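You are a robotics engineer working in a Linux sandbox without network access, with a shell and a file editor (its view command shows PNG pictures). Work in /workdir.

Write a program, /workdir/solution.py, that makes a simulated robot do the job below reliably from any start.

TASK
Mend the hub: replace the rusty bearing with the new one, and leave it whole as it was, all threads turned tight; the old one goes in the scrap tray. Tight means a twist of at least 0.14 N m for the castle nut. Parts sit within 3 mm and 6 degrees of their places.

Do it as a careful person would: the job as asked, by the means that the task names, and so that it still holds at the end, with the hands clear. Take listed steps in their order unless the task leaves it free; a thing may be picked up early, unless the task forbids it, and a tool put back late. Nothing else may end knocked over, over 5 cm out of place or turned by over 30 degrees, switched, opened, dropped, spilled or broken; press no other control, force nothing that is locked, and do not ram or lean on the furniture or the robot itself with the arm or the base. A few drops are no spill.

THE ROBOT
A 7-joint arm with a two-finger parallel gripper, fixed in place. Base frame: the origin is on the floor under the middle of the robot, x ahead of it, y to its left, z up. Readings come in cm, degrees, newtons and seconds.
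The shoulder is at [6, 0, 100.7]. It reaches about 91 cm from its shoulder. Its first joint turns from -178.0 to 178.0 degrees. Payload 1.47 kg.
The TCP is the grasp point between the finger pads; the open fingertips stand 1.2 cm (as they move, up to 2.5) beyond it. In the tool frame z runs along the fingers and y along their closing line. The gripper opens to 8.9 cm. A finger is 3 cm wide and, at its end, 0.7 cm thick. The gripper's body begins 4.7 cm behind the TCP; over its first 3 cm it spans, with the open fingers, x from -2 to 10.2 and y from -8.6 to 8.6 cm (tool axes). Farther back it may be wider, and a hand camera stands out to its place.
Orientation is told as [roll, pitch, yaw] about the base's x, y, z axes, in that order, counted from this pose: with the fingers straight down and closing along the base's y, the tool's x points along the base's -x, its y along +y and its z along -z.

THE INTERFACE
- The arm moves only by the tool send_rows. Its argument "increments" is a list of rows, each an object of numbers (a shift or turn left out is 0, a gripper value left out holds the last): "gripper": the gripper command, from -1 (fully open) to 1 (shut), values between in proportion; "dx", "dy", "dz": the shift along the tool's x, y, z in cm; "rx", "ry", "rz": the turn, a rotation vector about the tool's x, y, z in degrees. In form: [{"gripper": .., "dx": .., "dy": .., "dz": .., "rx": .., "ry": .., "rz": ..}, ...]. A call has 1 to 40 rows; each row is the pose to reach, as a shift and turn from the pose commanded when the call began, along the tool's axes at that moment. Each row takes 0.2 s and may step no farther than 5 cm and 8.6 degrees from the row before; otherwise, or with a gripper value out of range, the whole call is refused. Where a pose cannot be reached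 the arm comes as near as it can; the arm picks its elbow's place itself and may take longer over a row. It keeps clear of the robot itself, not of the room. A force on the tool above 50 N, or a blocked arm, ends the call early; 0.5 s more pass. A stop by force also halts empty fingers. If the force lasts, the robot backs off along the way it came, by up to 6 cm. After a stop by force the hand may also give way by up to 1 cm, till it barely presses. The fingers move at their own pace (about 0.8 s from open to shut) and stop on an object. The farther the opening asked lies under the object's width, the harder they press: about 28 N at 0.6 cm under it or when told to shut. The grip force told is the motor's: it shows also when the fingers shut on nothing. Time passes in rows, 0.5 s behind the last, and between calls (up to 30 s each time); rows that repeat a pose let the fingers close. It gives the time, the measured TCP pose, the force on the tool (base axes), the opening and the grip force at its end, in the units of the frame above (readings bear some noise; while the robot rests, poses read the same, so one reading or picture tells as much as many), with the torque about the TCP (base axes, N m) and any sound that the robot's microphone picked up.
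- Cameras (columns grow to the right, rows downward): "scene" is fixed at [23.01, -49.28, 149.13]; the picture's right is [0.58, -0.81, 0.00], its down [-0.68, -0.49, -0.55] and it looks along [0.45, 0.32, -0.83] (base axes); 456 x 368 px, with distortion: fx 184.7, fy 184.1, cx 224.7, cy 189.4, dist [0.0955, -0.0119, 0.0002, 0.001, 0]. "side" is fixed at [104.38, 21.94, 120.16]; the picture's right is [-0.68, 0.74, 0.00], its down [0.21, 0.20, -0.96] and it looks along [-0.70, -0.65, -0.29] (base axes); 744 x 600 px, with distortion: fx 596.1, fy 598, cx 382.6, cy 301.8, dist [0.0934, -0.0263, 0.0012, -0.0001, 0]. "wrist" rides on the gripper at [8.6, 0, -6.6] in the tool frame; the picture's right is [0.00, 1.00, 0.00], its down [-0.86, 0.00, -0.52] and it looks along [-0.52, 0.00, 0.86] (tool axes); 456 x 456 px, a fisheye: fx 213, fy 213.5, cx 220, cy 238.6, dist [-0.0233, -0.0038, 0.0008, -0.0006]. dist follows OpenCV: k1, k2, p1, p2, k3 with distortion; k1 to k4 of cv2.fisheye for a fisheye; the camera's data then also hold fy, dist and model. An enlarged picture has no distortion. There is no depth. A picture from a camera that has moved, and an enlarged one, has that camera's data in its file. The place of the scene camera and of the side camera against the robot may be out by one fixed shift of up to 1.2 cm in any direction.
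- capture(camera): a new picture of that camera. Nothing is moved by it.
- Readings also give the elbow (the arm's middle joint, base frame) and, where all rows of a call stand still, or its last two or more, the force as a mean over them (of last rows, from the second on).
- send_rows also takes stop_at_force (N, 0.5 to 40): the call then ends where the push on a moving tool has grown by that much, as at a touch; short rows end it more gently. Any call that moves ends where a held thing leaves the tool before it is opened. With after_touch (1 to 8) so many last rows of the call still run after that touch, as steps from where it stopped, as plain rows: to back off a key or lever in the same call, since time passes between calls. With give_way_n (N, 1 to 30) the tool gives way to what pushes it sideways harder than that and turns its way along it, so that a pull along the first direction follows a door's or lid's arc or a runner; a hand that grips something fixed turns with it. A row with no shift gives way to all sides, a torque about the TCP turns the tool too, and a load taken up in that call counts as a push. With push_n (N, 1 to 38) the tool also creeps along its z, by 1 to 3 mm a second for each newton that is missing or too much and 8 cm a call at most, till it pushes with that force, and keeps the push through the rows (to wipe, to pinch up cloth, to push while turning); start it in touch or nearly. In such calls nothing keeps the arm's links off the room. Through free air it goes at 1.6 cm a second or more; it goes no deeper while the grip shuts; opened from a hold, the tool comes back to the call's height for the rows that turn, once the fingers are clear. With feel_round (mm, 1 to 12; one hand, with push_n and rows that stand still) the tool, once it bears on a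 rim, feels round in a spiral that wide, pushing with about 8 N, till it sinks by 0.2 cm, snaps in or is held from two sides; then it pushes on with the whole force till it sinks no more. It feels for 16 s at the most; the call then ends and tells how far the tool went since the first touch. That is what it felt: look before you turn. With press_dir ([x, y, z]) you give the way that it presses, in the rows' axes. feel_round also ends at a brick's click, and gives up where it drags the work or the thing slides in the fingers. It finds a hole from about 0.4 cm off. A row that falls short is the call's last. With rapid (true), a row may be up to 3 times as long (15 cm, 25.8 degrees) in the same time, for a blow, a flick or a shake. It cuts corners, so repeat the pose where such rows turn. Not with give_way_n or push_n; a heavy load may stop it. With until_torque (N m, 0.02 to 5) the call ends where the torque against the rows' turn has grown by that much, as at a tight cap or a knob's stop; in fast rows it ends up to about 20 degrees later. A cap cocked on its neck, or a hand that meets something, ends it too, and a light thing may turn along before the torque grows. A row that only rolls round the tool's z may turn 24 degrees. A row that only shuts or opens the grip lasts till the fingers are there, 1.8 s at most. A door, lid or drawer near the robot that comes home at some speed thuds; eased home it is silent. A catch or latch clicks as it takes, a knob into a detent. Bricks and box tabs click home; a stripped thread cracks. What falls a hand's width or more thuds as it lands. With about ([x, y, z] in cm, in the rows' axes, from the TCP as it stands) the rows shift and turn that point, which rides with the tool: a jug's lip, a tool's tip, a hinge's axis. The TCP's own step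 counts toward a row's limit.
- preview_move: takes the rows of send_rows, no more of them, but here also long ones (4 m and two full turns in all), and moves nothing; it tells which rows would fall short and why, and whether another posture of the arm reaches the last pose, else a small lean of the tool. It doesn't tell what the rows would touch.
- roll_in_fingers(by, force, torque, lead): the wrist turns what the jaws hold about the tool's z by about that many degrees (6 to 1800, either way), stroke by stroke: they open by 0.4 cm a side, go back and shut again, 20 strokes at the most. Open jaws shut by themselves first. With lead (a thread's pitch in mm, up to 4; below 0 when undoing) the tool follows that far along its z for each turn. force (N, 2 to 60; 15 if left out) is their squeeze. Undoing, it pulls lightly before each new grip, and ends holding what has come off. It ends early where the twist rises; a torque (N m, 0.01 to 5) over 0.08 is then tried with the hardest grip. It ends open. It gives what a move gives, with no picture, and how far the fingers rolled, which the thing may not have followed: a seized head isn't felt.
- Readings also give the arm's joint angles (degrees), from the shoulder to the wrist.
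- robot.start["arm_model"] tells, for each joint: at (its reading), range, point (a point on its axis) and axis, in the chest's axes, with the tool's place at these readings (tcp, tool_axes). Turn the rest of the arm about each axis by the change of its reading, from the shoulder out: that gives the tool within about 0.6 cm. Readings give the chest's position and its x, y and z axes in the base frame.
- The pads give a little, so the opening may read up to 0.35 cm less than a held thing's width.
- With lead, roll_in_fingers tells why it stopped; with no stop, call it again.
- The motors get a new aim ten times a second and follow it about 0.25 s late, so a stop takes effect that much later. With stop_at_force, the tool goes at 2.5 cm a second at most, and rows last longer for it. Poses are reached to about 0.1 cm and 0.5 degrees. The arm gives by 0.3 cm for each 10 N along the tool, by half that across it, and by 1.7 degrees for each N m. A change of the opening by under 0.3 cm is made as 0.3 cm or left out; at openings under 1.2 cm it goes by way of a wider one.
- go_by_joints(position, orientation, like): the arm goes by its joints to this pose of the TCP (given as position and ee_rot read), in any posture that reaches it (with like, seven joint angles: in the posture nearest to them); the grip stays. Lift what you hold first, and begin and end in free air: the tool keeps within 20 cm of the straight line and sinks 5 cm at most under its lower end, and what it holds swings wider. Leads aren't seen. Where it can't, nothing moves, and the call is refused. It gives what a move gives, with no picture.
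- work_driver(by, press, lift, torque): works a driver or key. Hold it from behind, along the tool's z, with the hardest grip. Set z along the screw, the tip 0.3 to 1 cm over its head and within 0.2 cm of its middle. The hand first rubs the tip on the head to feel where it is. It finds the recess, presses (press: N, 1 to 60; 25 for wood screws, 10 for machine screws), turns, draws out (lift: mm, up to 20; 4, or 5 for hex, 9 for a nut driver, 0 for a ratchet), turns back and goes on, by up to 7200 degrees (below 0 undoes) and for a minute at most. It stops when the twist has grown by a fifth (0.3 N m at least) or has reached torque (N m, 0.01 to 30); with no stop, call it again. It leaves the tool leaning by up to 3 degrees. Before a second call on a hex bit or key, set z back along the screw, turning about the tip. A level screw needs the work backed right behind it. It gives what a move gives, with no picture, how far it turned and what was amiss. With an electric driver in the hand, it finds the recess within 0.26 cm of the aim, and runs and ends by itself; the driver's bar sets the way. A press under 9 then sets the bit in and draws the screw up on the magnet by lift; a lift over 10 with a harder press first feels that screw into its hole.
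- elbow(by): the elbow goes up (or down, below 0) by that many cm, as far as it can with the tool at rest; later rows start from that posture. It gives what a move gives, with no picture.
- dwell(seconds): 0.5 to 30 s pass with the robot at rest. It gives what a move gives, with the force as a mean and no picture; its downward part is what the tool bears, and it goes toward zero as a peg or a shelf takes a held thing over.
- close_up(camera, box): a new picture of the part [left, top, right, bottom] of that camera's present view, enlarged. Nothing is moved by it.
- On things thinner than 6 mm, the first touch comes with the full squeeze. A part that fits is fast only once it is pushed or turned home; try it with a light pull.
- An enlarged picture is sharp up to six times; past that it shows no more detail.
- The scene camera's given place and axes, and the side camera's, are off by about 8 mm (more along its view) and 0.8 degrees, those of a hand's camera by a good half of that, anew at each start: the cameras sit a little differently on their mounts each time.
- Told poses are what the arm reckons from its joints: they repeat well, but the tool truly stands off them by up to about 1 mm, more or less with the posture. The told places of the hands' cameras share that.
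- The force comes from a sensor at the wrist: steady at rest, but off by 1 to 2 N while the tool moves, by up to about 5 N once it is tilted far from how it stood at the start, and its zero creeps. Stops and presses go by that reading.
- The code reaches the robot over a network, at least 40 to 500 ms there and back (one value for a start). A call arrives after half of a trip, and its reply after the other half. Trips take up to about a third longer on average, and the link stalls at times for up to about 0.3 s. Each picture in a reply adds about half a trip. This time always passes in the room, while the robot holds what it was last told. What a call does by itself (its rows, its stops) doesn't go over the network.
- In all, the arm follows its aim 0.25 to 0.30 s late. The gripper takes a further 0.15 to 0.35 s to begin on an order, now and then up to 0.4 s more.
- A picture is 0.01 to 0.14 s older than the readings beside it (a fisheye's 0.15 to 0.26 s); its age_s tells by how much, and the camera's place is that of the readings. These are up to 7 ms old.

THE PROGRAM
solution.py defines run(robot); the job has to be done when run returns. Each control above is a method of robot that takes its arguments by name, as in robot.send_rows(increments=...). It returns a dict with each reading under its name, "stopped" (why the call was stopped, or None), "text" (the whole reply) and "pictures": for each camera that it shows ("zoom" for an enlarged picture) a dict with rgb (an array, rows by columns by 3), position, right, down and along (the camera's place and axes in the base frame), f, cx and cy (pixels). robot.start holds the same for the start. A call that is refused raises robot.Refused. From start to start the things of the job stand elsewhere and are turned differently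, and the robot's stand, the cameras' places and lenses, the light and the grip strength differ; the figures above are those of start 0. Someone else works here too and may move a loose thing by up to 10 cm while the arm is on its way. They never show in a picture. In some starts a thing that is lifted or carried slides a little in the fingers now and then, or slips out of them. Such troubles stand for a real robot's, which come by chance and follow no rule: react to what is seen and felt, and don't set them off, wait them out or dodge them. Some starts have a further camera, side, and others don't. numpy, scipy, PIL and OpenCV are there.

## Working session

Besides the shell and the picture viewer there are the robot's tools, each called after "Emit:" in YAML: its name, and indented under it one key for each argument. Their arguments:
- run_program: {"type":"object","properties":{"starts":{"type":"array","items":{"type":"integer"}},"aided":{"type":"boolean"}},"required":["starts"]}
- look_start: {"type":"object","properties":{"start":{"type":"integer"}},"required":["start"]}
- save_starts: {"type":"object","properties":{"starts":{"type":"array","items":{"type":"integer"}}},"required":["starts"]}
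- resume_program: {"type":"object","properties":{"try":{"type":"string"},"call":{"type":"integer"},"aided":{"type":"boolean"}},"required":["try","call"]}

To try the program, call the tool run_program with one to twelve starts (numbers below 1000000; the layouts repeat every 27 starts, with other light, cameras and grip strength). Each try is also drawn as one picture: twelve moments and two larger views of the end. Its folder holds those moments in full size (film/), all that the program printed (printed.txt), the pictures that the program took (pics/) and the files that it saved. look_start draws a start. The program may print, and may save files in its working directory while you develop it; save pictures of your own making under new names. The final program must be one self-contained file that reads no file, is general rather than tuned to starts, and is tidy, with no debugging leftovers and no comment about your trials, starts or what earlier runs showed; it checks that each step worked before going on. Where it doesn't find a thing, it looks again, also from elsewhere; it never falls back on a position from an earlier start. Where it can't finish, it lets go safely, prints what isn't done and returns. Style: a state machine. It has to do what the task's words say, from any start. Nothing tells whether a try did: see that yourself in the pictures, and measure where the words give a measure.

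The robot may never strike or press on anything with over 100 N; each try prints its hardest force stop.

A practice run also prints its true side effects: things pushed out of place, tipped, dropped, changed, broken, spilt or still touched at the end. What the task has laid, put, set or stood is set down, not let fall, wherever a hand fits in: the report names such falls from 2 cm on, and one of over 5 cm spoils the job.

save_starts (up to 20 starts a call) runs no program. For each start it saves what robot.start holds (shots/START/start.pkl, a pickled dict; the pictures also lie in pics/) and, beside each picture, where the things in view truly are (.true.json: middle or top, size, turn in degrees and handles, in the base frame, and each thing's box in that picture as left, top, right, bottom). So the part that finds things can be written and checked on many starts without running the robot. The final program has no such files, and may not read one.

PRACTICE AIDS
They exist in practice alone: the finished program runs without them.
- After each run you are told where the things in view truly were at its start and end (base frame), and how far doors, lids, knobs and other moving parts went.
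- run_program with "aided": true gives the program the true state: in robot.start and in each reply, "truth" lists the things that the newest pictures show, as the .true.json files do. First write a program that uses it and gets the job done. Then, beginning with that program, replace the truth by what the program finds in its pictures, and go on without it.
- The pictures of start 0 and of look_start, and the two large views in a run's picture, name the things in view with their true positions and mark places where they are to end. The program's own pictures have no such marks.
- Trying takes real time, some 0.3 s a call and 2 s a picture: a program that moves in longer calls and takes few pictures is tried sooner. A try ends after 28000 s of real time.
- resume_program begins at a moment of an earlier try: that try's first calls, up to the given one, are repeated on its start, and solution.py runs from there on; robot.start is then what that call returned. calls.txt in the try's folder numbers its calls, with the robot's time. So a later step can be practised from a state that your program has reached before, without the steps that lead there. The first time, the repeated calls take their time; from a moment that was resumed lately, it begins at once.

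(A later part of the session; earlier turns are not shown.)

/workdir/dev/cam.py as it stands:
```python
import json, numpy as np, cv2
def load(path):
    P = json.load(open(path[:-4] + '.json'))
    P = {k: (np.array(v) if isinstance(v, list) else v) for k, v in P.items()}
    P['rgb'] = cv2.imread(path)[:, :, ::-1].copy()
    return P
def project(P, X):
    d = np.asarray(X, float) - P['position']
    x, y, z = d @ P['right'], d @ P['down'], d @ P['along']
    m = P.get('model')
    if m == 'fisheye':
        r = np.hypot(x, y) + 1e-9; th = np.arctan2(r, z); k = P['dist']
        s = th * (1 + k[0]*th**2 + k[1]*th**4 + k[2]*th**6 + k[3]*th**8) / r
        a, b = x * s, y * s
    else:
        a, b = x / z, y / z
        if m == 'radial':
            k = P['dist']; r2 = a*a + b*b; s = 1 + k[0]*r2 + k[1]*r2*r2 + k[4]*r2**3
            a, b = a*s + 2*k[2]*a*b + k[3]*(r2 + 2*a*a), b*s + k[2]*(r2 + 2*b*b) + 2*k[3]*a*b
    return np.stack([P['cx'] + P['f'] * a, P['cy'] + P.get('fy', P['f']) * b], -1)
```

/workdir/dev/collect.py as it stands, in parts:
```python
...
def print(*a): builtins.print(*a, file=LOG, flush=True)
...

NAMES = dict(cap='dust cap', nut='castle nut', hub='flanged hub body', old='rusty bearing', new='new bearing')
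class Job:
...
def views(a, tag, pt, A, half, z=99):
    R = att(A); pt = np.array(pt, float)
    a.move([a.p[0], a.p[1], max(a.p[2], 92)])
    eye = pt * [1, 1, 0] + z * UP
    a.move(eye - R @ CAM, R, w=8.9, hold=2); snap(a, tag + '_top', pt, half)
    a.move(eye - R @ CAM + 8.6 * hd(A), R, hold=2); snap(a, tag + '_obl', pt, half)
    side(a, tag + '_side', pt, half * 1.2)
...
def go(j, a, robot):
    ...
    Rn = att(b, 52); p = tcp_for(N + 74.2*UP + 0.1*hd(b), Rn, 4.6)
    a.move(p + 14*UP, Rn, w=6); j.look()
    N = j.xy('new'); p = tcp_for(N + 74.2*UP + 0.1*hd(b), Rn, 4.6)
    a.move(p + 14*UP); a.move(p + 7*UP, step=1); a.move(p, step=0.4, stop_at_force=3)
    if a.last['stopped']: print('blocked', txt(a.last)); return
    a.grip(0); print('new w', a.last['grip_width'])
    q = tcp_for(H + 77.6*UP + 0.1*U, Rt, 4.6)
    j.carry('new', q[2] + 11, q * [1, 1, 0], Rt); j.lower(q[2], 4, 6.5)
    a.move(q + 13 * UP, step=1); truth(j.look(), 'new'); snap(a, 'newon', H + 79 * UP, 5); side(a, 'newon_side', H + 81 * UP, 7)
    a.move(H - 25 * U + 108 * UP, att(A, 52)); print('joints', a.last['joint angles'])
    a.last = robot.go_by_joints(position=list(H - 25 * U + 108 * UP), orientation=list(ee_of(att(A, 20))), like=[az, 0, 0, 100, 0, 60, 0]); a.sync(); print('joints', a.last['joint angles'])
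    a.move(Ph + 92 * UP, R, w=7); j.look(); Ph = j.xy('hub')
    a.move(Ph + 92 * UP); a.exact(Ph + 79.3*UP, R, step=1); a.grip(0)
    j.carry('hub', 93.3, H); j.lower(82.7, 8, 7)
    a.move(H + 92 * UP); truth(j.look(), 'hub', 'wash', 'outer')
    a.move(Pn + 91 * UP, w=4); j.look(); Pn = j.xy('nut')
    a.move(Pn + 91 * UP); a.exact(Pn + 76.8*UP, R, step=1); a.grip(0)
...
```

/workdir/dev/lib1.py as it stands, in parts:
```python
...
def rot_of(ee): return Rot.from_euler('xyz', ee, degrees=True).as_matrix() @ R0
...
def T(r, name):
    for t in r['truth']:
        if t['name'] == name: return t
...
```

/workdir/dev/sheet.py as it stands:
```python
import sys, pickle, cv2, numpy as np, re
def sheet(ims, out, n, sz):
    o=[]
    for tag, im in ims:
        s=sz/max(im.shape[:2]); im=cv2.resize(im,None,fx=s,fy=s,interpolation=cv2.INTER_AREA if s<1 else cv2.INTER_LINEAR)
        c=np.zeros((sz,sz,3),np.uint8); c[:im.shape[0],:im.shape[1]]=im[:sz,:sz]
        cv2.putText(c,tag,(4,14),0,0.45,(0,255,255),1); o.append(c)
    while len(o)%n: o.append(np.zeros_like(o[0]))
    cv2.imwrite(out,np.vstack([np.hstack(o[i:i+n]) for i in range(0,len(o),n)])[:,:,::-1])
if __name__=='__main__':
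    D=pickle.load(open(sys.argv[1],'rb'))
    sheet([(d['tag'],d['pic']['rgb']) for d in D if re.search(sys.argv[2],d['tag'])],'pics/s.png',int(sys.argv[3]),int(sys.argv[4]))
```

View /workdir/pics/s.png

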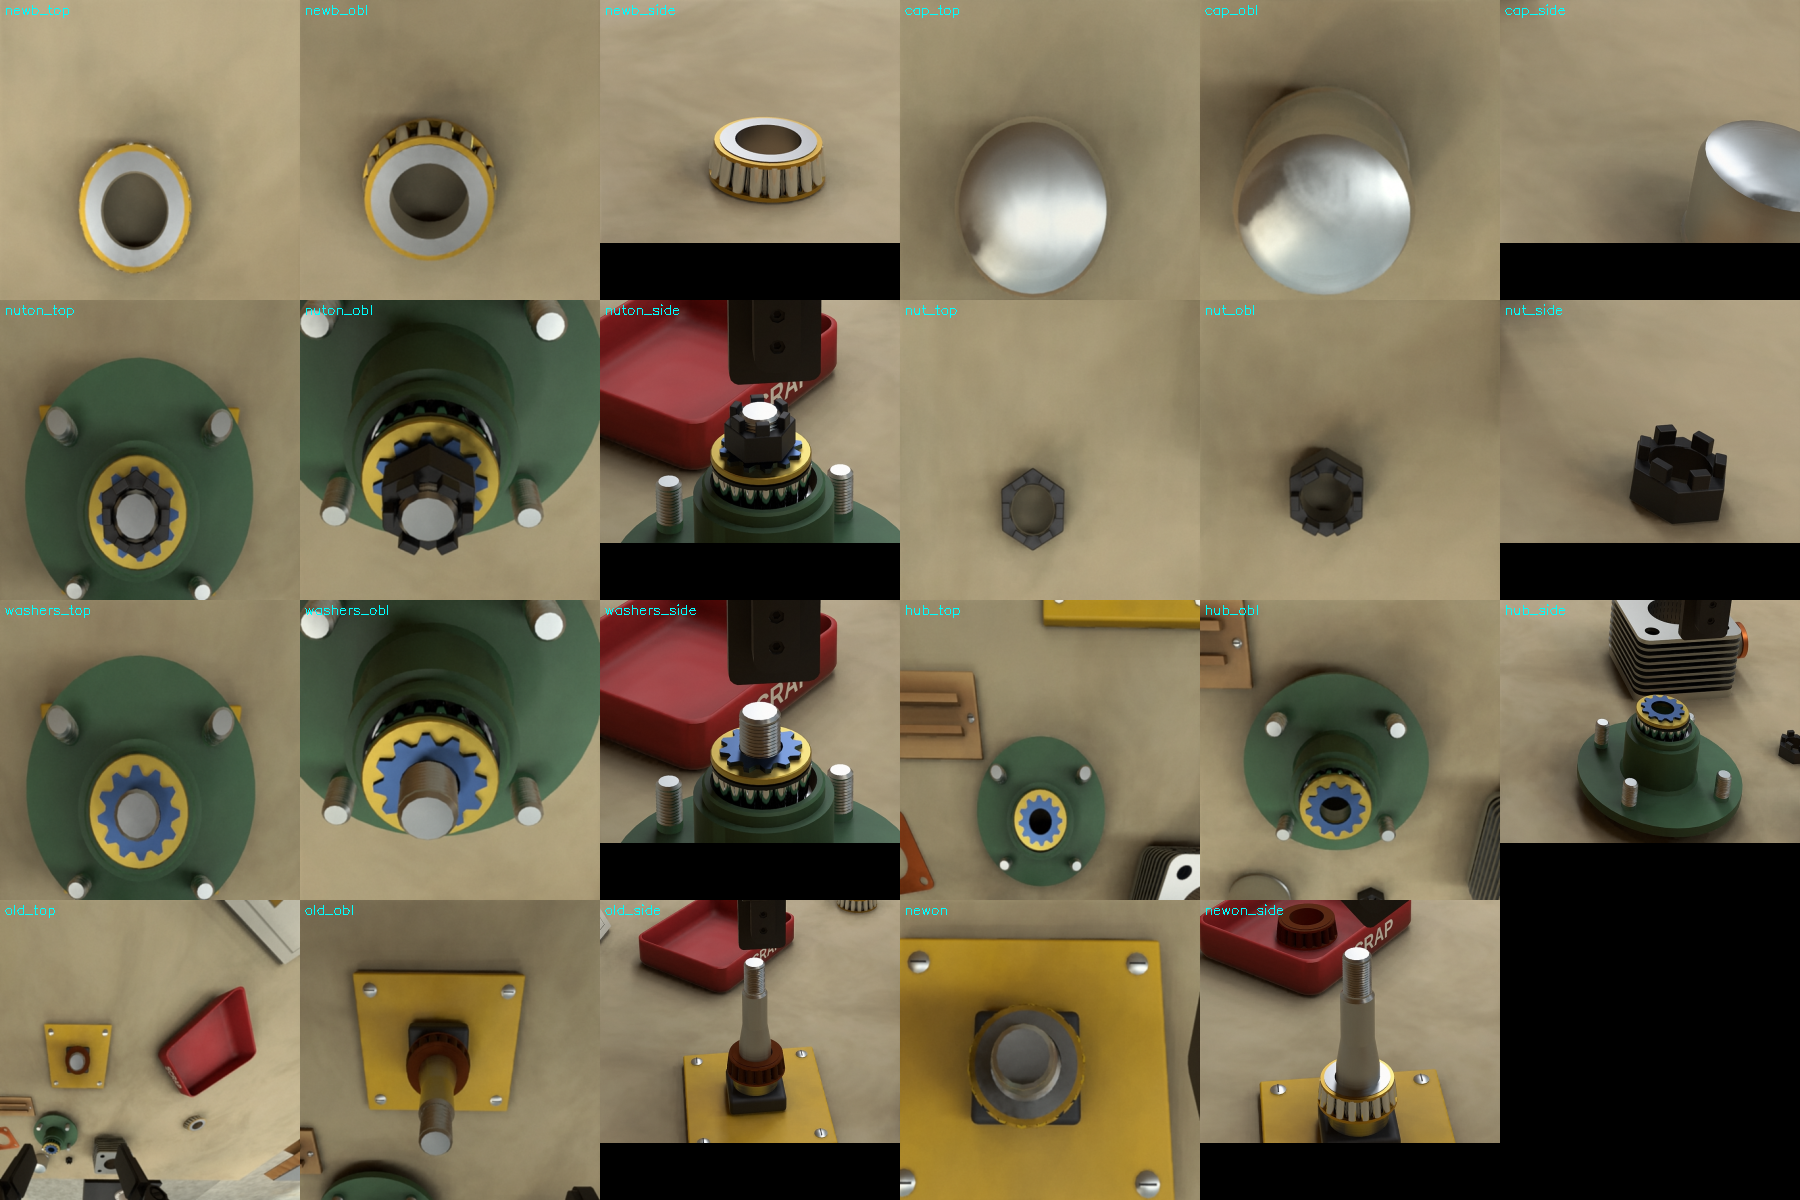

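```bash
cd /workdir; python3 dev/sheet.py runs/021_start10/data.pkl '^cal|^wide' 6 300; cp pics/s.png pics/s1.png; python3 - <<'E'
import pickle,sys,cv2,numpy as np
sys.path.insert(0,'dev')
from cam import project
from lib1 import rot_of
from sheet import sheet
o=[]
for st in (18,10):
  for d in pickle.load(open(f'runs/021_start{st}/data.pkl','rb')):
    if d['tag'] in('hand0','hand1'):
        P={k:(np.array(v) if isinstance(v,list) else v) for k,v in d['pic'].items()}
        R=rot_of(d['ee']); p=np.array(d['p']); e=R.T@(P['position']-p)
        ax=1 if abs(e[0])>abs(e[1]) else 0
        a,z=np.meshgrid(np.linspace(-13,13,520),np.linspace(-22,4,520))
        X=np.zeros(a.shape+(3,)); X[...,ax]=a; X[...,2]=z
        uv=project(P,X@R.T+p).astype(np.float32)
        im=cv2.remap(P['rgb'],uv[...,0],uv[...,1],cv2.INTER_LINEAR); im=(255*(im/255.)**0.6).astype(np.uint8)
        for k in range(-12,13,2): cv2.line(im,(260+20*k,0),(260+20*k,520),(255,0,0) if k==0 else (0,120,255),1); cv2.putText(im,str(k),(262+20*k,515),0,0.35,(255,0,0))
        for k in range(-22,4,2): cv2.line(im,(0,440+20*k),(520,440+20*k),(255,0,0) if k==0 else (0,120,255),1); cv2.putText(im,str(k),(0,438+20*k),0,0.35,(255,0,0))
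        o.append(('xy'[ax]+' eye %s'%np.round(e),im))
sheet(o,'pics/s2.png',4,480)
E
```

```text
(no output)
```

View /workdir/pics/s1.png

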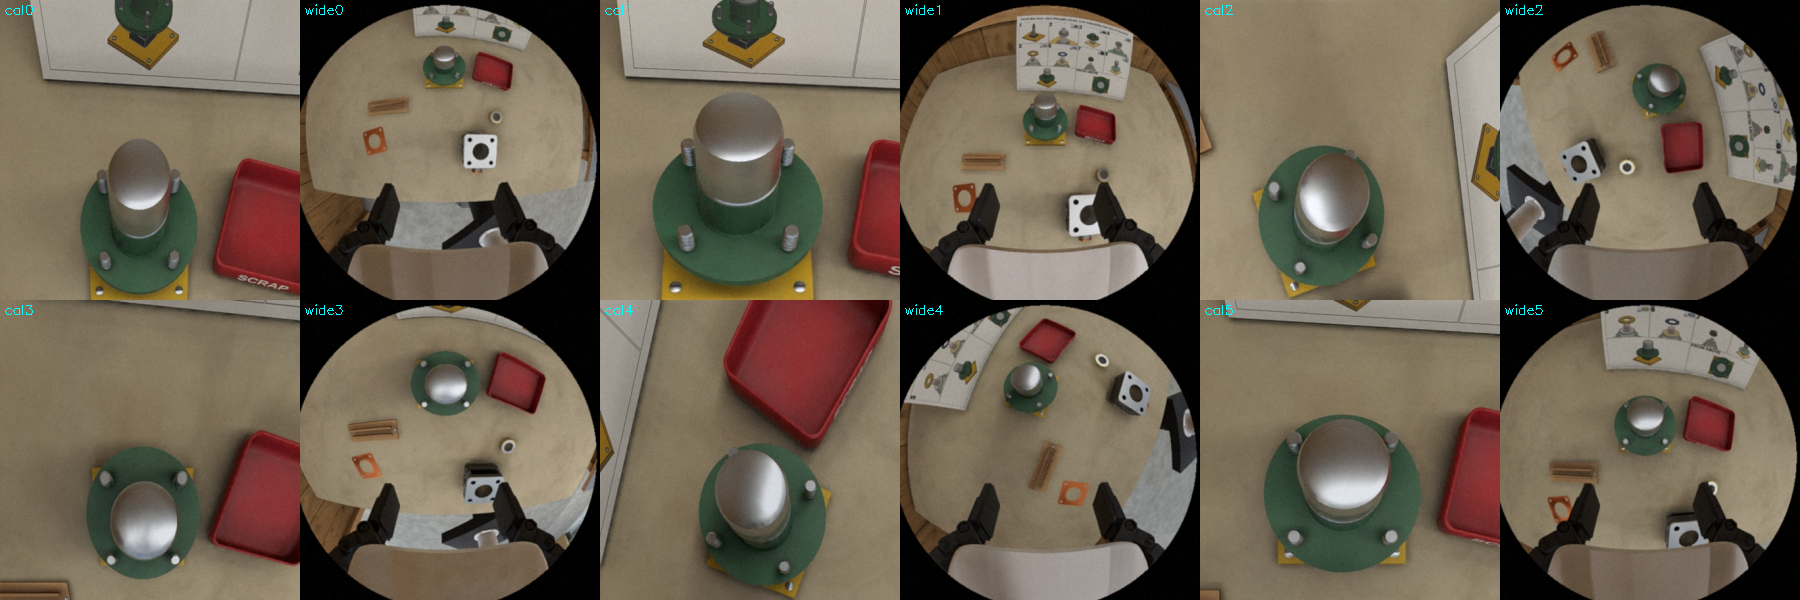

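View /workdir/pics/s2.png

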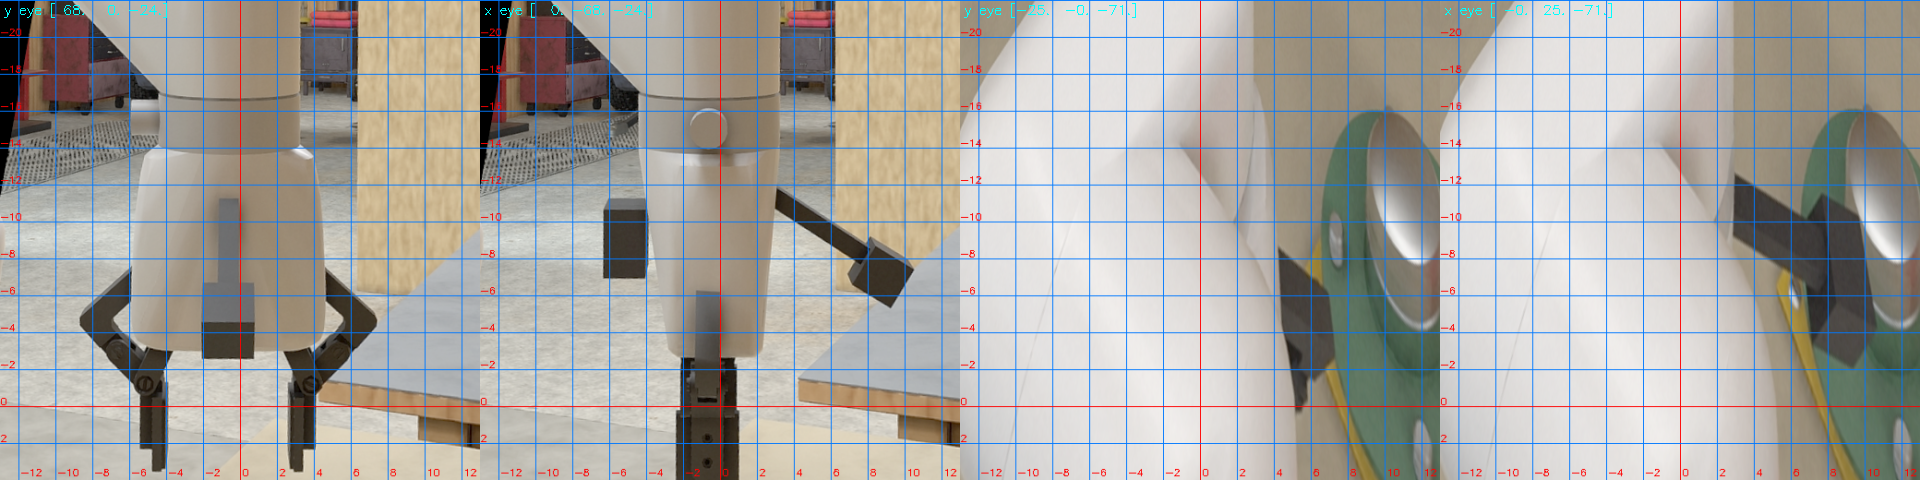

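```bash
mkdir -p /workdir/src; cd /workdir; cat > src/a_geometry.py <<'E'
import math

import cv2
import numpy as np
from scipy.spatial.transform import Rotation

# ---------------------------------------------------------------- geometry

UP = np.array([0.0, 0.0, 1.0])
FLAT = np.array([1.0, 1.0, 0.0])
TOOL_ZERO = np.diag([-1.0, 1.0, -1.0])


def unit(v):
    return v / (np.linalg.norm(v, axis=-1, keepdims=True) + 1e-12)


def turn(rotation_vector):
    """Rotation matrix of a rotation vector in degrees."""
    return Rotation.from_rotvec(rotation_vector, degrees=True).as_matrix()


def toward(heading):
    return np.array([math.cos(math.radians(heading)), math.sin(math.radians(heading)), 0.0])


def heading_of(v):
    return math.degrees(math.atan2(v[1], v[0]))


def wrap(angle, period=360.0):
    return (angle + period / 2) % period - period / 2


def apart(a, b):
    """Distance seen from above."""
    return float(np.linalg.norm((np.asarray(a) - b)[:2]))


def at_height(point, z):
    return np.array([point[0], point[1], z], float)


def attitude(heading, tilt=0.0):
    """Tool axes: fingers down, camera toward the heading, fingertips swung that way by the tilt."""
    s, c = math.sin(math.radians(tilt)), math.cos(math.radians(tilt))
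    x, z = c * toward(heading) + s * UP, s * toward(heading) - c * UP
    return np.column_stack([x, np.cross(z, x), z])


def axes_of(ee_rot):
    return Rotation.from_euler('xyz', ee_rot, degrees=True).as_matrix() @ TOOL_ZERO


def ee_rot_of(axes):
    return Rotation.from_matrix(axes @ TOOL_ZERO).as_euler('xyz', degrees=True).tolist()


E
cat > src/c_vision.py <<'E'
# ------------------------------------------------------------------ vision

class View:
    """A picture with its camera model and, for the wrist camera, the hand's pose and opening."""

    def __init__(self, picture, hand=None, mount_error=np.zeros(6)):
        self.rgb = np.asarray(picture['rgb'], np.uint8)
        self.lab = cv2.cvtColor(self.rgb.astype(np.float32) / 255, cv2.COLOR_RGB2Lab)
        self.told_eye = np.array(picture['position'], float)
        self.told_axes = unit(np.array([picture[k] for k in ('right', 'down', 'along')], float))
        self.focal = np.array([picture['f'], picture.get('fy', picture['f'])])
        self.middle = np.array([picture['cx'], picture['cy']])
        self.fisheye = picture.get('model') == 'fisheye'
        self.dist = list(picture.get('dist', [0.0] * 4))
        self.hand = hand
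        self.edge_maps = {}
        self.remount(mount_error)

    def remount(self, error):
        """Correct the told camera pose by a shift and a turn in the tool's axes."""
        tool = self.hand[1] if self.hand else np.eye(3)
        self.eye = self.told_eye + tool @ error[:3]
        self.axes = self.told_axes @ turn(tool @ error[3:]).T

    def project(self, points):
        d = (points - self.eye) @ self.axes.T
        r = np.hypot(d[..., 0], d[..., 1]) + 1e-9
        k = self.dist
        if self.fisheye:
            t = np.minimum(np.arctan2(r, d[..., 2]), 1.5)
            q = t * t
            image_r = t * (1 + q * (k[0] + q * (k[1] + q * (k[2] + q * k[3]))))
        else:
            t = np.minimum(r / np.maximum(d[..., 2], 1e-3), 2.5)
            image_r = t * (1 + t * t * (k[0] + t * t * k[1]))
        return self.middle + self.focal * d[..., :2] * (image_r / r)[..., None]

    def shows(self, points):
        """Which points lie in the picture and are not behind the hand."""
        px = self.project(points)
        seen = np.all((px > 2) & (px < np.array(self.rgb.shape[1::-1]) - 3), axis=-1)
        if self.fisheye:
            seen &= unit(points - self.eye) @ self.axes[2] > math.cos(FISHEYE_REACH)
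        if self.hand:
            position, axes, width = self.hand
            eye = (self.eye - position) @ axes
            ray = (points - position) @ axes - eye
            for low, high in hand_boxes(width, margin=0.15)[:-2]:
                a, b = (low - eye) / (ray + 1e-9), (high - eye) / (ray + 1e-9)
                enter, leave = np.minimum(a, b).max(-1), np.maximum(a, b).min(-1)
                seen &= ~((enter < leave) & (enter > 0) & (enter < 1))
        return seen

    def colours(self, points, image=None):
        """Lab colours at an array (rows, columns, 3) of points."""
        px = self.project(points).astype(np.float32)
        return cv2.remap(self.lab if image is None else image, px, None, cv2.INTER_LINEAR)

    def edge_map(self, blur):
        """Edge strength (0 to 1) times the cosine and sine of twice the edge's direction."""
        if blur not in self.edge_maps:
            smooth = cv2.GaussianBlur(self.lab, (0, 0), blur)
            gx, gy = (cv2.Sobel(smooth, cv2.CV_32F, *d) * (blur + 1) * 0.3 for d in ((1, 0), (0, 1)))
            xx, xy, yy = (gx * gx).sum(2), (gx * gy).sum(2), (gy * gy).sum(2)
            size = np.sqrt(xx + yy) + 1e-6
            self.edge_maps[blur] = np.dstack([xx - yy, 2 * xy]) / (size * (size + EDGE_CONTRAST))[..., None]
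        return self.edge_maps[blur]


class Pose:
    """Where a part is: the middle of its underside, its axes, and how well pictures bear that out."""

    def __init__(self, origin, axes=np.eye(3), score=0.0):
        self.origin, self.axes, self.score = np.array(origin, float), axes, score

    def point(self, local):
        return self.origin + np.asarray(local, float) @ self.axes.T

    def local(self, points):
        return (points - self.origin) @ self.axes

    def moved(self, twist):
        return Pose(self.origin + twist[:3], turn(twist[3:]) @ self.axes, self.score)

    @property
    def tilt(self):
        return math.degrees(math.acos(np.clip(self.axes[2, 2], -1, 1)))

    @property
    def yaw(self):
        return heading_of(self.axes[:, 0])


def visible_edges(view, shape, pose, others=()):
    """Points and directions of the shape's edges that the view can show."""
    points, directions = shape.edges(pose.local(view.eye))
    points, directions = pose.point(points), directions @ pose.axes.T
    seen = view.shows(points)
    for other, where in others:
        seen &= ~other.hides(where.local(points), where.local(view.eye))
    return points[seen], directions[seen]


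def fit(views, shape, pose, freedoms, others=(), rounds=4):
    """Lay the shape's edges on those in the views.

    Each freedom is a twist (shift, turn) that spans the range to be searched. The search narrows
    from round to round while the pictures are looked at more sharply.
    """
    random = np.random.default_rng(0)
    freedoms = np.array(freedoms, float)
    spread = 1.0
    for left in range(rounds - 1, -1, -1):
        terms = []
        for view in views:
            points, directions = visible_edges(view, shape, pose, others)
            if len(points) < 12:
                continue
            px = view.project(points)
            along = unit(view.project(points + 0.01 * directions) - px)
            normal = np.column_stack([along[:, 1] ** 2 - along[:, 0] ** 2, -2 * along[:, 0] * along[:, 1]])
            shifts = np.array([view.project(pose.moved(0.01 * f).point(pose.local(points))) - px for f in freedoms])
            shifts = (100 * shifts).astype(np.float32)
            reach = spread * np.linalg.norm(shifts, axis=2).mean(1).max()
            blur = int(np.clip(2 ** round(math.log2(max(reach / 10, 1))), 1, 4)) if left else 1
            terms.append((view.edge_map(blur), px.astype(np.float32), shifts, normal.astype(np.float32)))
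        if not terms:
            return Pose(pose.origin, pose.axes)
        best, size = np.zeros(len(freedoms)), spread
        for count in (900, 200, 120, 120):
            steps = best + size * random.uniform(-1, 1, (count, len(freedoms)))
            steps[0] = best
            scores = sum(np.einsum('snk,nk->s', cv2.remap(edges, px + np.tensordot(
                steps.astype(np.float32), shifts, 1), None, cv2.INTER_LINEAR), normal)
                for edges, px, shifts, normal in terms)
            best, size = steps[np.argmax(scores)], size * 0.4
        pose = pose.moved(best @ freedoms)
        pose.score = float(scores.max() / sum(len(term[1]) for term in terms))
        spread *= 0.3
    return pose


def slides(*shifts):
    return [np.r_[s, 0, 0, 0] for s in shifts]


def spins(*turns):
    return [np.r_[0, 0, 0, t] for t in turns]


def level(reach):
    return slides([reach, 0, 0], [0, reach, 0])


E
cat > src/b_shapes.py <<'E'
# ------------------------------------------------------------------ shapes

FISHEYE_REACH = 1.02
EDGE_CONTRAST = 14.0


def fingertip(width):
    """How far the fingertips stand beyond the TCP."""
    return float(np.interp(width, [0, 2, 4, 5, 6, 7, 8.9], [2.45, 2.5, 2.4, 2.27, 2.08, 1.84, 1.2]))


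def hand_boxes(width, margin=0.0):
    """The hand as boxes in the tool's axes; the wrist and the camera come last."""
    half, tip = width / 2, fingertip(width)
    boxes = []
    for x, y, z in ((1.5, (half, half + 0.75), (tip - 1.2, tip)),
                    (1.6, (half, half + 1.5), (tip - 4.0, tip - 1.2)),
                    (1.5, (half - 0.3, half + 2.4), (-3.2, tip - 4.0)),
                    (1.2, (min(half, 2.0), half + 3.6), (-4.6, -3.2)),
                    (0.8, (5.0, min(half + 4.9, 8.6)), (-8.0, -4.2))):
        boxes += [([-x, y[0], z[0]], [x, y[1], z[1]]), ([-x, -y[1], z[0]], [x, -y[0], z[1]])]
    boxes += [([-2.7, -5.4, -8.0], [2.7, 5.4, -4.55]), ([-3.6, -5.4, -15.0], [3.6, 5.4, -8.0]),
              ([-5.7, -2.5, -12.6], [-3.0, 2.5, -7.2]), ([-4.5, -4.5, -24.0], [4.5, 4.5, -15.0]),
              ([7.0, -1.6, -10.5], [11.0, 1.6, -4.7])]
    return [(np.array(low) - margin, np.array(high) + margin) for low, high in boxes]


class Shape:
    """A turned part: its outline as (radius, height) corners, and which of them show as rings.

    Walls are the pairs of corners whose sides show. Studs are (ring radius, radius, foot, top).
    """

    def __init__(self, outline, rings, walls=(), studs=None):
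        self.outline = np.array(outline, float)
        self.radius, self.height = self.outline.max(0)
        self.bore = self.outline[:, 0].min()
        self.walls = [self.outline[list(pair)] for pair in walls]
        self.studs = studs
        self.solid = np.zeros((int(self.height * 50) + 3, int(self.radius * 50) + 3), np.uint8)
        cv2.fillPoly(self.solid, [np.round(self.outline * 50).astype(np.int32)], 1)
        self.solid = cv2.erode(self.solid, np.ones((3, 3), np.uint8))
        circles = [(np.array([0, 0, h]), r) for r, h in self.outline[list(rings)]]
        if studs:
            circles += [(studs[0] * toward(a) + studs[3] * UP, studs[1] * 0.8) for a in (45, 135, 225, 315)]
        self.points, self.directions = map(np.vstack, zip(*(self.ring(*c) for c in circles)))

    @staticmethod
    def ring(middle, radius):
        spokes = np.array([toward(a) for a in np.linspace(0, 360, int(16 + 18 * radius), endpoint=False)])
        return middle + radius * spokes, np.cross(UP, spokes)

    @staticmethod
    def line(a, b):
        steps = np.linspace(0.1, 0.9, max(2, int(np.linalg.norm(b - a) / 0.2)))[:, None]
        return a + steps * (b - a), np.tile(unit(b - a), (len(steps), 1))

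    def contains(self, points):
        r = (np.hypot(points[..., 0], points[..., 1]) * 50 + 0.5).astype(int)
        h = np.floor(points[..., 2] * 50 + 0.5).astype(int)
        rows, columns = self.solid.shape
        inside = (h > 0) & (self.solid[np.clip(h, 0, rows - 1), np.minimum(r, columns - 1)] > 0)
        if self.studs:
            ring, radius, foot, top = self.studs
            off = np.abs(points[..., :2]) - ring * math.sqrt(0.5)
            inside |= ((np.hypot(off[..., 0], off[..., 1]) < radius) & (points[..., 2] > foot)
                       & (points[..., 2] < top - 0.03))
        return inside

    def hides(self, points, eye):
        """Which points the shape covers, seen from the eye (all in the shape's frame)."""
        rays = unit(eye - points)
        nearest = np.einsum('ij,ij->i', self.height / 2 * UP - points, rays)[:, None]
        span = math.hypot(self.radius, self.height / 2)
        steps = np.linspace(0, 1, 70) ** 1.5 * np.minimum(2 * span, np.maximum(nearest + span, 0))
        steps += np.maximum(nearest - span, 0.06)
        return self.contains(points[:, None] + steps[..., None] * rays[:, None]).any(1)

    def edges(self, eye):
        parts = [(self.points, self.directions)]
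        for (r0, h0), (r1, h1) in self.walls:
            lean = (r0 + (r1 - r0) / (h1 - h0) * (eye[2] - h0)) / (math.hypot(*eye[:2]) + 1e-9)
            for side in (-1, 1) if abs(lean) < 0.9 else ():
                spoke = toward(heading_of(eye) + side * math.degrees(math.acos(lean)))
                parts.append(self.line(r0 * spoke + h0 * UP, r1 * spoke + h1 * UP))
        points, directions = map(np.vstack, zip(*parts))
        seen = ~self.hides(points, eye)
        return points[seen], directions[seen]


E
cat > dev/core.py <<'E'
import pickle, sys
for f in ('a_geometry','b_shapes','c_vision'): exec(open('/workdir/src/%s.py'%f).read())
from sheet import sheet
def load(run):
    D={}
    for d in pickle.load(open(f'/workdir/runs/{run}/data.pkl','rb')):
        t=d['tag']
        while t in D: t+='+'
        hand=None if t.endswith('side') or t in('hand0','hand1') else (np.array(d['p']),axes_of(d['ee']),d['w'])
        d['view']=View(d['pic'],hand); d['T']={x['name']:x for x in d['truth']}; D[t]=d
    return D
def overlay(view, items, scale=2, others=(), gamma=0.8):
    im=cv2.resize((255*(view.rgb/255.)**gamma).astype(np.uint8),None,fx=scale,fy=scale,interpolation=cv2.INTER_CUBIC)
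    for shape,pose in items:
        pts,_=visible_edges(view,shape,pose,others)
        for u,v in (view.project(pts)+0.5)*scale-0.5: cv2.circle(im,(int(round(u*16)),int(round(v*16))),20,(255,0,255),-1,cv2.LINE_AA,4)
    return im
def topview(view, c, half, n=456):
    g=np.linspace(-half,half,n); X=np.stack(np.broadcast_arrays(c[0]+g[None,:],c[1]-g[:,None],c[2]),-1)
    return view.colours(X,view.rgb)
E
cat > dev/t1.py <<'E'
from core import *
np.set_printoptions(precision=2,suppress=True,linewidth=170)
HUB=Shape([(2.0,0),(3.2,0),(3.2,1.3),(6.2,1.3),(6.2,2.2),(2.75,2.2),(2.75,5.9),(2.8,5.9),(2.8,6.1),(2.7,6.1),(2.7,9.6),(1.5,10.15),(0,10.3),(0,2)],[3,4,10],[(9,10)],studs=(4.95,0.45,2.2,4.6))
o=[]
for run in ('021_start18','021_start10'):
    D=load(run)
    h=D['cal0']['T']['flanged hub body']; print(h); H=np.array(h['centre'][:2]+[77.4])
    for k in range(6):
        v=D['cal%d'%k]['view']; ray=unit(H-v.eye); a=unit(np.cross(ray,[1,0.3,0])); b=np.cross(ray,a)
        import time; t=time.time()
        p=fit([v],HUB,Pose(H,turn(h['yaw']*UP)),slides(1.2*a,1.2*b,ray))
        print(k,p.origin-H,round(p.score,2),time.time()-t)
        if k in(1,2,5): o.append((run,overlay(v,[(HUB,p)])))
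sheet(o,'/workdir/pics/s.png',3,600)
E
cd dev; python3 t1.py
```

```text
{'name': 'flanged hub body', 'centre': [63.0, 25.0, 80.6], 'size': [12.4, 12.4, 6.5], 'yaw': -90.0, 'tilt': 0, 'foot_top_z': [77.4, 83.9]}
0 [-0.19  0.07 -0.06] 0.49 0.05326080322265625
1 [ 0.04  0.23 -0.4 ] 0.43 0.04575610160827637
2 [-0.26 -0.19 -0.21] 0.56 0.04350423812866211
3 [-0.2   0.19 -0.17] 0.63 0.04112362861633301
4 [ 0.21  0.16 -0.17] 0.56 0.04448986053466797
5 [-0.12  0.26 -0.25] 0.52 0.04337787628173828
{'name': 'flanged hub body', 'centre': [65.8, -30.4, 80.6], 'size': [12.4, 12.4, 6.5], 'yaw': -135.0, 'tilt': 0, 'foot_top_z': [77.4, 83.9]}
0 [-0.04  0.23 -0.55] 0.49 0.04363083839416504
1 [ 0.21 -0.15 -0.71] 0.42 0.04497575759887695
2 [-0.25 -0.07 -0.63] 0.55 0.04210305213928223
3 [-0.25  0.22 -0.63] 0.6 0.04140520095825195
4 [ 0.07  0.11 -0.72] 0.51 0.041357994079589844
5 [-0.07  0.   -0.65] 0.49 0.04121541976928711
```

View /workdir/pics/s.png

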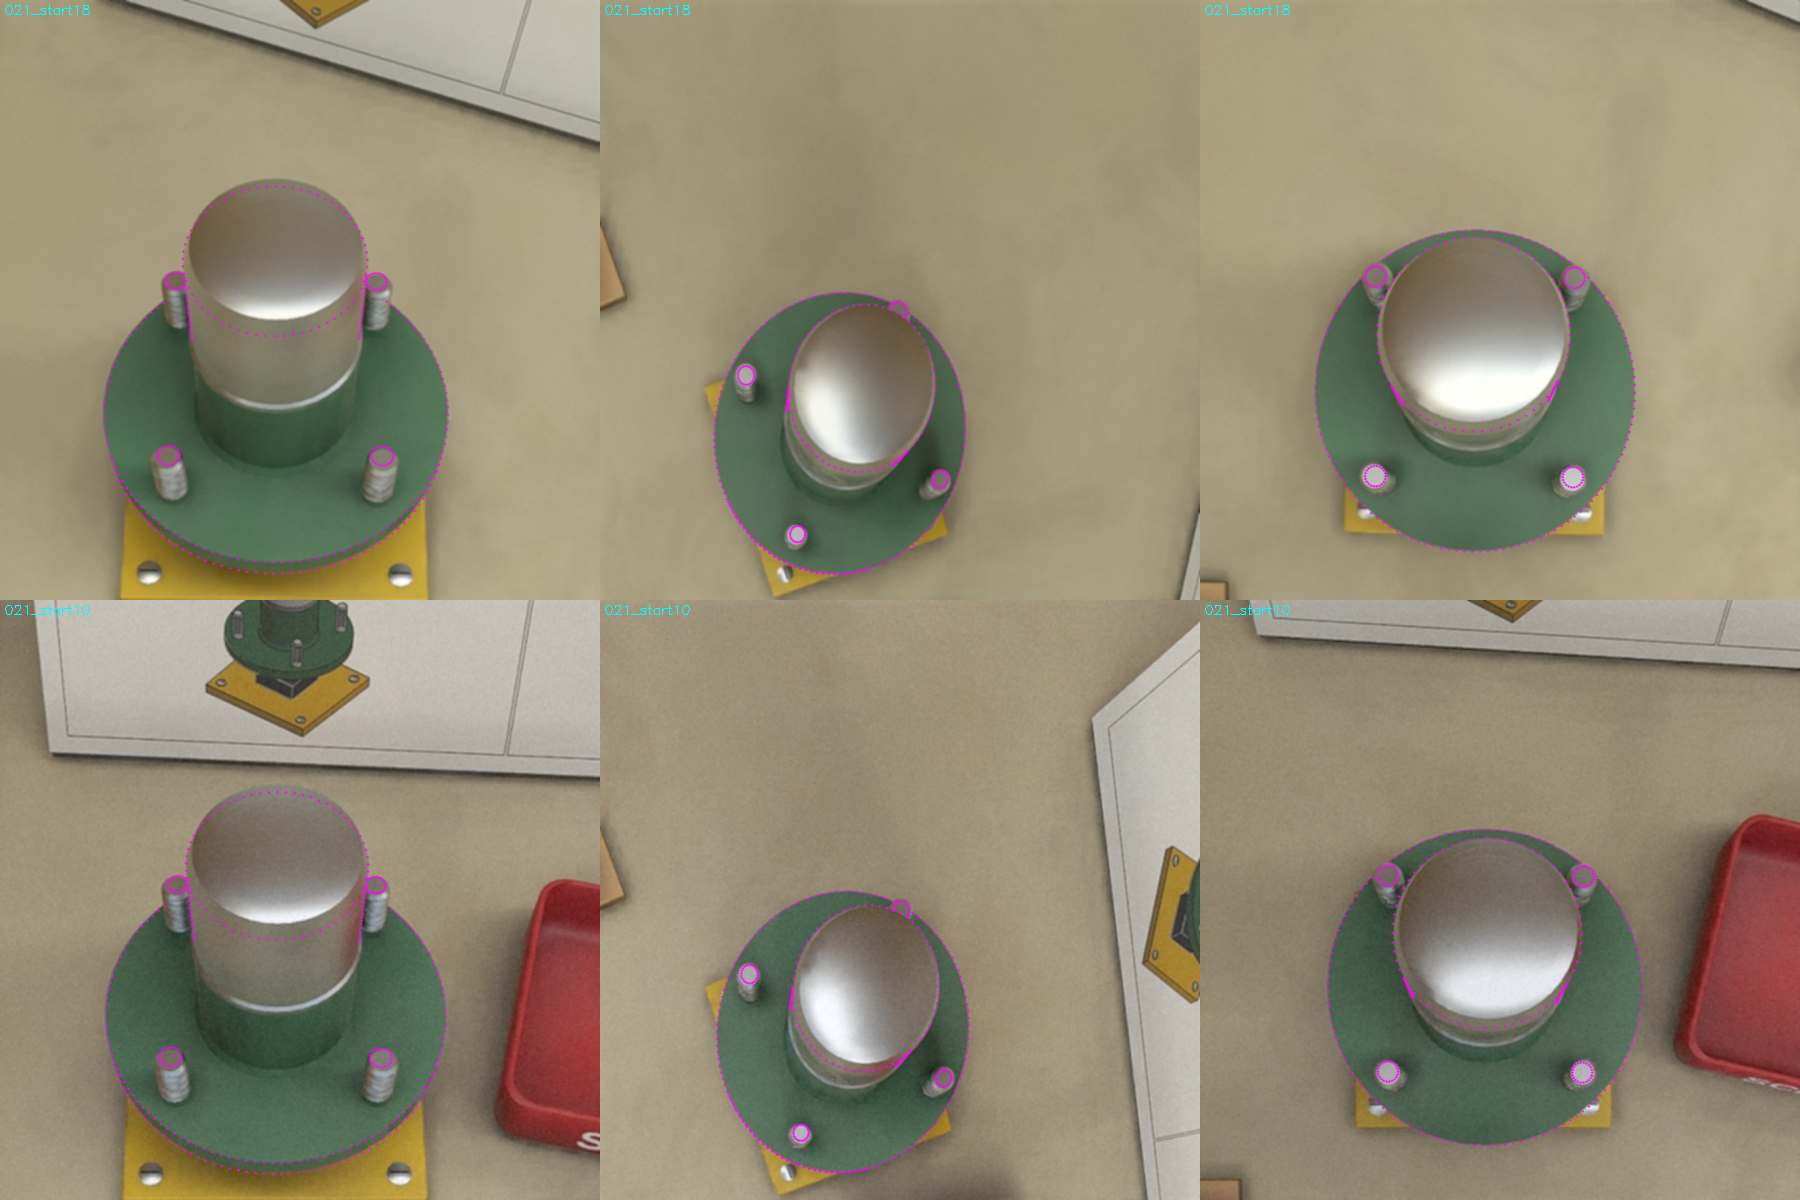

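```bash
cd /workdir; cat >> src/c_vision.py <<'E'
def across(view, point, reach, depth):
    """Freedoms across the line of sight and along it."""
    ray = unit(point - view.eye)
    side = unit(np.cross(ray, view.axes[0]))
    return slides(reach * side, reach * np.cross(ray, side), depth * ray)


def mount_error(views, sightings):
    """The wrist camera's mounting error and the place of one fixed point seen in several views.

    The sightings are reckoned with the camera as told. Also gives the greatest miss in cm.
    """
    rows, misses = [np.eye(6, 9) / 0.5], [np.zeros(6)]
    for view, seen in zip(views, sightings):
        tool, ray = view.hand[1], seen - view.eye
        weight = (np.eye(3) - 0.75 * np.outer(unit(ray), unit(ray))) / 0.04
        swing = np.cross(tool.T, ray).T * math.pi / 180
        rows.append(weight @ np.hstack([tool, swing, -np.eye(3)]))
        misses.append(-weight @ seen)
    rows, misses = np.vstack(rows), np.concatenate(misses)
    solution = np.linalg.lstsq(rows, misses, rcond=None)[0]
    return solution[:6], solution[6:], 0.04 * float(np.abs(rows @ solution - misses)[6:].max())


E
cat > dev/t2.py <<'E'
from core import *
np.set_printoptions(precision=2,suppress=True,linewidth=170)
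HUB=Shape([(2.0,0),(3.2,0),(3.2,1.3),(6.2,1.3),(6.2,2.2),(2.75,2.2),(2.75,5.9),(2.8,5.9),(2.8,6.1),(2.6,6.1),(2.6,9.9),(1.5,10.15),(0,10.3),(0,2)],[3,4],[],studs=(4.95,0.45,2.2,4.6))
E={}
for run in ('021_start18','021_start10','021_start2'):
    D=load(run)
    h=D['cal0']['T']['flanged hub body']; H=np.array(h['centre'][:2]+[77.4])
    V=[D['cal%d'%k]['view'] for k in range(6)]
    S=[fit([v],HUB,Pose(H,turn(h['yaw']*UP)),across(v,H,1.2,1)).point([0,0,2.2]) for v in V]
    e,X,m=mount_error(V,S); print(run,e,X,H,round(m,3)); E[run]=e
    for v,s in zip(V,S):
        t=v.hand[1]; print('    ',v.eye+t@e[:3]+turn(t@e[3:])@(s-v.eye)-X)
pickle.dump(E,open('E.pkl','wb'))
E
cd dev; python3 t2.py
```

```text
021_start18 [ 0.24  0.34 -0.08  0.18 -0.06 -0.53] [63.03 24.93 79.52] [63.  25.  77.4] 0.035
     [-0.03 -0.01  0.05]
     [ 0.07  0.   -0.13]
     [ 0.01  0.02 -0.01]
     [-0.02 -0.01 -0.  ]
     [0.01 0.   0.05]
     [0.   0.01 0.01]
021_start10 [ 0.32 -0.15 -0.55 -0.4   0.01  0.13] [ 65.76 -30.43  79.55] [ 65.8 -30.4  77.4] 0.03
     [-0.    0.04  0.05]
     [ 0.05 -0.05 -0.09]
     [-0.02 -0.03  0.03]
     [0.01 0.01 0.01]
     [-0.03 -0.01 -0.04]
     [-0.01  0.01  0.02]
021_start2 [ 0.51 -0.1  -0.21 -0.07 -0.44  0.28] [63.06  5.01 79.64] [63.   5.  77.4] 0.038
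     [-0.07  0.01  0.15]
     [ 0.03 -0.01 -0.02]
     [ 0.01  0.01 -0.05]
     [ 0.   -0.01 -0.04]
     [ 0.01 -0.   -0.03]
     [-0.    0.01 -0.07]
```

```bash
cd /workdir; cat >> dev/core.py <<'E'
np.set_printoptions(precision=2,suppress=True,linewidth=170)
def loadc(run):
    D=load(run); e=pickle.load(open('/workdir/dev/E.pkl','rb'))[run]
    for d in D.values():
        if d['view'].hand: d['view'].remount(e)
    return D
def tpose(d,name):
    t=d['T'][name]; return Pose(t['centre'][:2]+[t['foot_top_z'][0]],turn(t['yaw']*UP))
E
cat > dev/t3.py <<'E'
from core import *
from scipy.ndimage import maximum_filter
DD=[loadc(r) for r in('021_start18','021_start10')]
def acc(tags,name,rmax,hmax,h0=-0.3):
    rs=np.arange(0.4,rmax,0.025); hs=np.arange(h0,hmax,0.025); A=np.zeros((len(hs),len(rs))); N=np.zeros_like(A)
    for D in DD:
        for t in tags:
            v=D[t]['view']; P=tpose(D[t],name); em=v.edge_map(1)
            for a in range(0,360,6):
                X=P.origin+rs[None,:,None]*toward(a)+hs[:,None,None]*UP
                px=v.project(X); al=unit(v.project(X+0.01*toward(a+90))-px)
                n=np.stack([al[...,1]**2-al[...,0]**2,-2*al[...,0]*al[...,1]],-1)
                ok=v.shows(X[::8,::8]); ok=cv2.resize(ok.astype(np.uint8),A.shape[::-1],interpolation=0)
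                A+=ok*(cv2.remap(em,px.astype(np.float32),None,1)*n).sum(-1); N+=ok
    A/=N+1e-6
    pk=np.argwhere((A==maximum_filter(A,7))&(A>0.15)); pk=sorted(pk,key=lambda p:-A[tuple(p)])[:12]
    print(name,[(round(rs[j],2),round(hs[i],2),round(A[i,j],2)) for i,j in pk])
    im=cv2.applyColorMap(np.clip(A[::-1]*350,0,255).astype(np.uint8),cv2.COLORMAP_TURBO)[:,:,::-1]
    return name,im
np.set_printoptions(legacy='1.25')
o=[acc(['cal0','cal1','cal2','cal3','cal4','cal5','cap_top','cap_obl','hand_cap_over','hand_cap_lift'],'dust cap',3.2,4.8),
acc(['newb_top','newb_obl','hand_new_grip','hand_new_lift'],'new bearing',2.6,2),
acc(['hub_top','hub_obl','washers_top','washers_obl','hand_hub_grip','hand_hub_over','hand_hub_lift'],'flanged hub body',3.2,8.3,4.5),
acc(['hub_top','hub_obl','washers_top','washers_obl','hand_hub_grip','hand_hub_over','hand_hub_lift','cal0','cal1','cal2','cal4'],'flanged hub body',6.5,3),
acc(['old_obl','hand_old_grip','hand_old_over','hand_old_down'],'rusty bearing',2.6,2),
acc(['nut_top','nut_obl','hand_nut_over'],'castle nut',1.6,2)]
sheet(o,'/workdir/pics/s.png',6,300)
D=DD[0]
for k in D['hand_hub_over']['T'].values(): print(k)
print(D['nut_top']['T']['castle nut'], D['cap_top']['T']['dust cap'], D['newb_top']['T']['new bearing'])
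o=[(t,D[t]['view'].rgb) for t in('newb_side','nut_side','hub_side','washers_side','newon_side','hand_hub_over')]
o=[(t,(255*(i/255.)**0.6).astype(np.uint8)) for t,i in o]
sheet(o,'/workdir/pics/s1.png',3,600)
E
cd dev; python3 t3.py
```

```text
dust cap [(2.5, 4.08, 0.45), (2.95, 0.9, 0.25), (2.85, 0.23, 0.23), (2.88, 1.7, 0.22), (2.83, 2.2, 0.21)]
new bearing [(1.9, 1.55, 0.62), (2.08, 1.48, 0.57), (2.03, 1.85, 0.54), (2.25, -0.1, 0.53), (1.28, 1.53, 0.52), (1.35, -0.2, 0.49), (2.05, -0.3, 0.38)]
flanged hub body [(1.98, 7.48, 0.47), (1.95, 7.7, 0.45), (0.83, 7.95, 0.41), (2.1, 6.58, 0.31), (1.0, 5.43, 0.28), (2.23, 5.75, 0.28), (2.28, 5.4, 0.27), (2.05, 7.0, 0.26), (2.15, 6.08, 0.26), (0.9, 7.03, 0.26), (2.35, 4.7, 0.24), (0.93, 6.78, 0.23)]
flanged hub body [(6.18, 2.2, 0.47), (2.68, 2.35, 0.19), (2.8, 1.78, 0.17), (2.7, 1.25, 0.16), (2.73, 1.05, 0.16), (2.75, 0.7, 0.16)]
rusty bearing [(2.13, 1.43, 0.36), (2.28, 0.4, 0.32), (1.35, -0.3, 0.28), (1.25, 1.48, 0.27), (1.25, 0.73, 0.26)]
castle nut [(1.35, 0.33, 0.29), (1.28, 1.18, 0.27), (1.33, -0.3, 0.25), (1.28, 1.5, 0.23), (0.83, 1.1, 0.19), (0.9, -0.3, 0.18), (0.85, 1.65, 0.16), (0.85, 1.95, 0.16), (0.88, 0.08, 0.15)]
{'name': 'new bearing', 'centre': [48.1, -7.6, 74.8], 'size': [4.6, 4.6, 1.6], 'yaw': -155.0, 'tilt': 0, 'foot_top_z': [74.0, 75.6]}
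{'name': 'flanged hub body', 'centre': [44.8, 31.0, 91.2], 'size': [12.4, 12.4, 6.5], 'yaw': -90.0, 'tilt': 1, 'foot_top_z': [87.8, 94.6]}
{'name': 'outer bearing', 'centre': [45.0, 31.0, 94.6], 'size': [4.0, 4.0, 1.7], 'yaw': -90.0, 'tilt': 1, 'foot_top_z': [93.7, 95.5]}
{'name': 'spindle washer', 'centre': [45.1, 30.9, 95.6], 'size': [3.9, 3.7, 0.3], 'yaw': -90.0, 'tilt': 1, 'foot_top_z': [95.4, 95.8]}
{'name': 'toothed lock washer', 'centre': [45.1, 30.9, 95.8], 'size': [3.2, 3.0, 0.2], 'yaw': -90.0, 'tilt': 1, 'foot_top_z': [95.7, 96.0]}
{'name': 'castle nut', 'centre': [32.0, 28.0, 74.8], 'size': [2.4, 2.8, 1.6], 'yaw': 90.0, 'tilt': 0, 'foot_top_z': [74.0, 75.6]}
{'name': 'dust cap', 'centre': [32.0, 38.0, 76.2], 'size': [5.5, 5.3, 4.4], 'yaw': -90.0, 'tilt': 0, 'foot_top_z': [74.0, 78.4]}
{'name': 'scrap', 'top': [64.3, 1.1, 74.4], 'size': [12.4, 10.4], 'yaw': -131.0}
{'name': 'finned cylinder', 'centre': [37.0, 15.0, 77.3], 'size': [11.4, 8.9, 6.6], 'yaw': 0.0, 'tilt': 0, 'foot_top_z': [74.0, 80.6]}
{'name': 'copper head gasket', 'centre': [41.0, 49.0, 74.1], 'size': [8.3, 8.3, 0.2], 'yaw': -80.0, 'tilt': 0, 'foot_top_z': [74.0, 74.1]}
{'name': 'scrap tray', 'centre': [64.3, 1.1, 75.5], 'size': [13.0, 11.0, 3.0], 'yaw': -131.0, 'tilt': 0, 'foot_top_z': [74.0, 77.0]}
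{'name': 'castle nut', 'centre': [32.0, 28.0, 74.8], 'size': [2.4, 2.8, 1.6], 'yaw': 90.0, 'tilt': 0, 'foot_top_z': [74.0, 75.6]} {'name': 'dust cap', 'centre': [32.0, 38.0, 76.2], 'size': [5.5, 5.3, 4.4], 'yaw': -90.0, 'tilt': 0, 'foot_top_z': [74.0, 78.4]} {'name': 'new bearing', 'centre': [48.1, -7.6, 74.8], 'size': [4.6, 4.6, 1.6], 'yaw': -155.0, 'tilt': 0, 'foot_top_z': [74.0, 75.6]}
```

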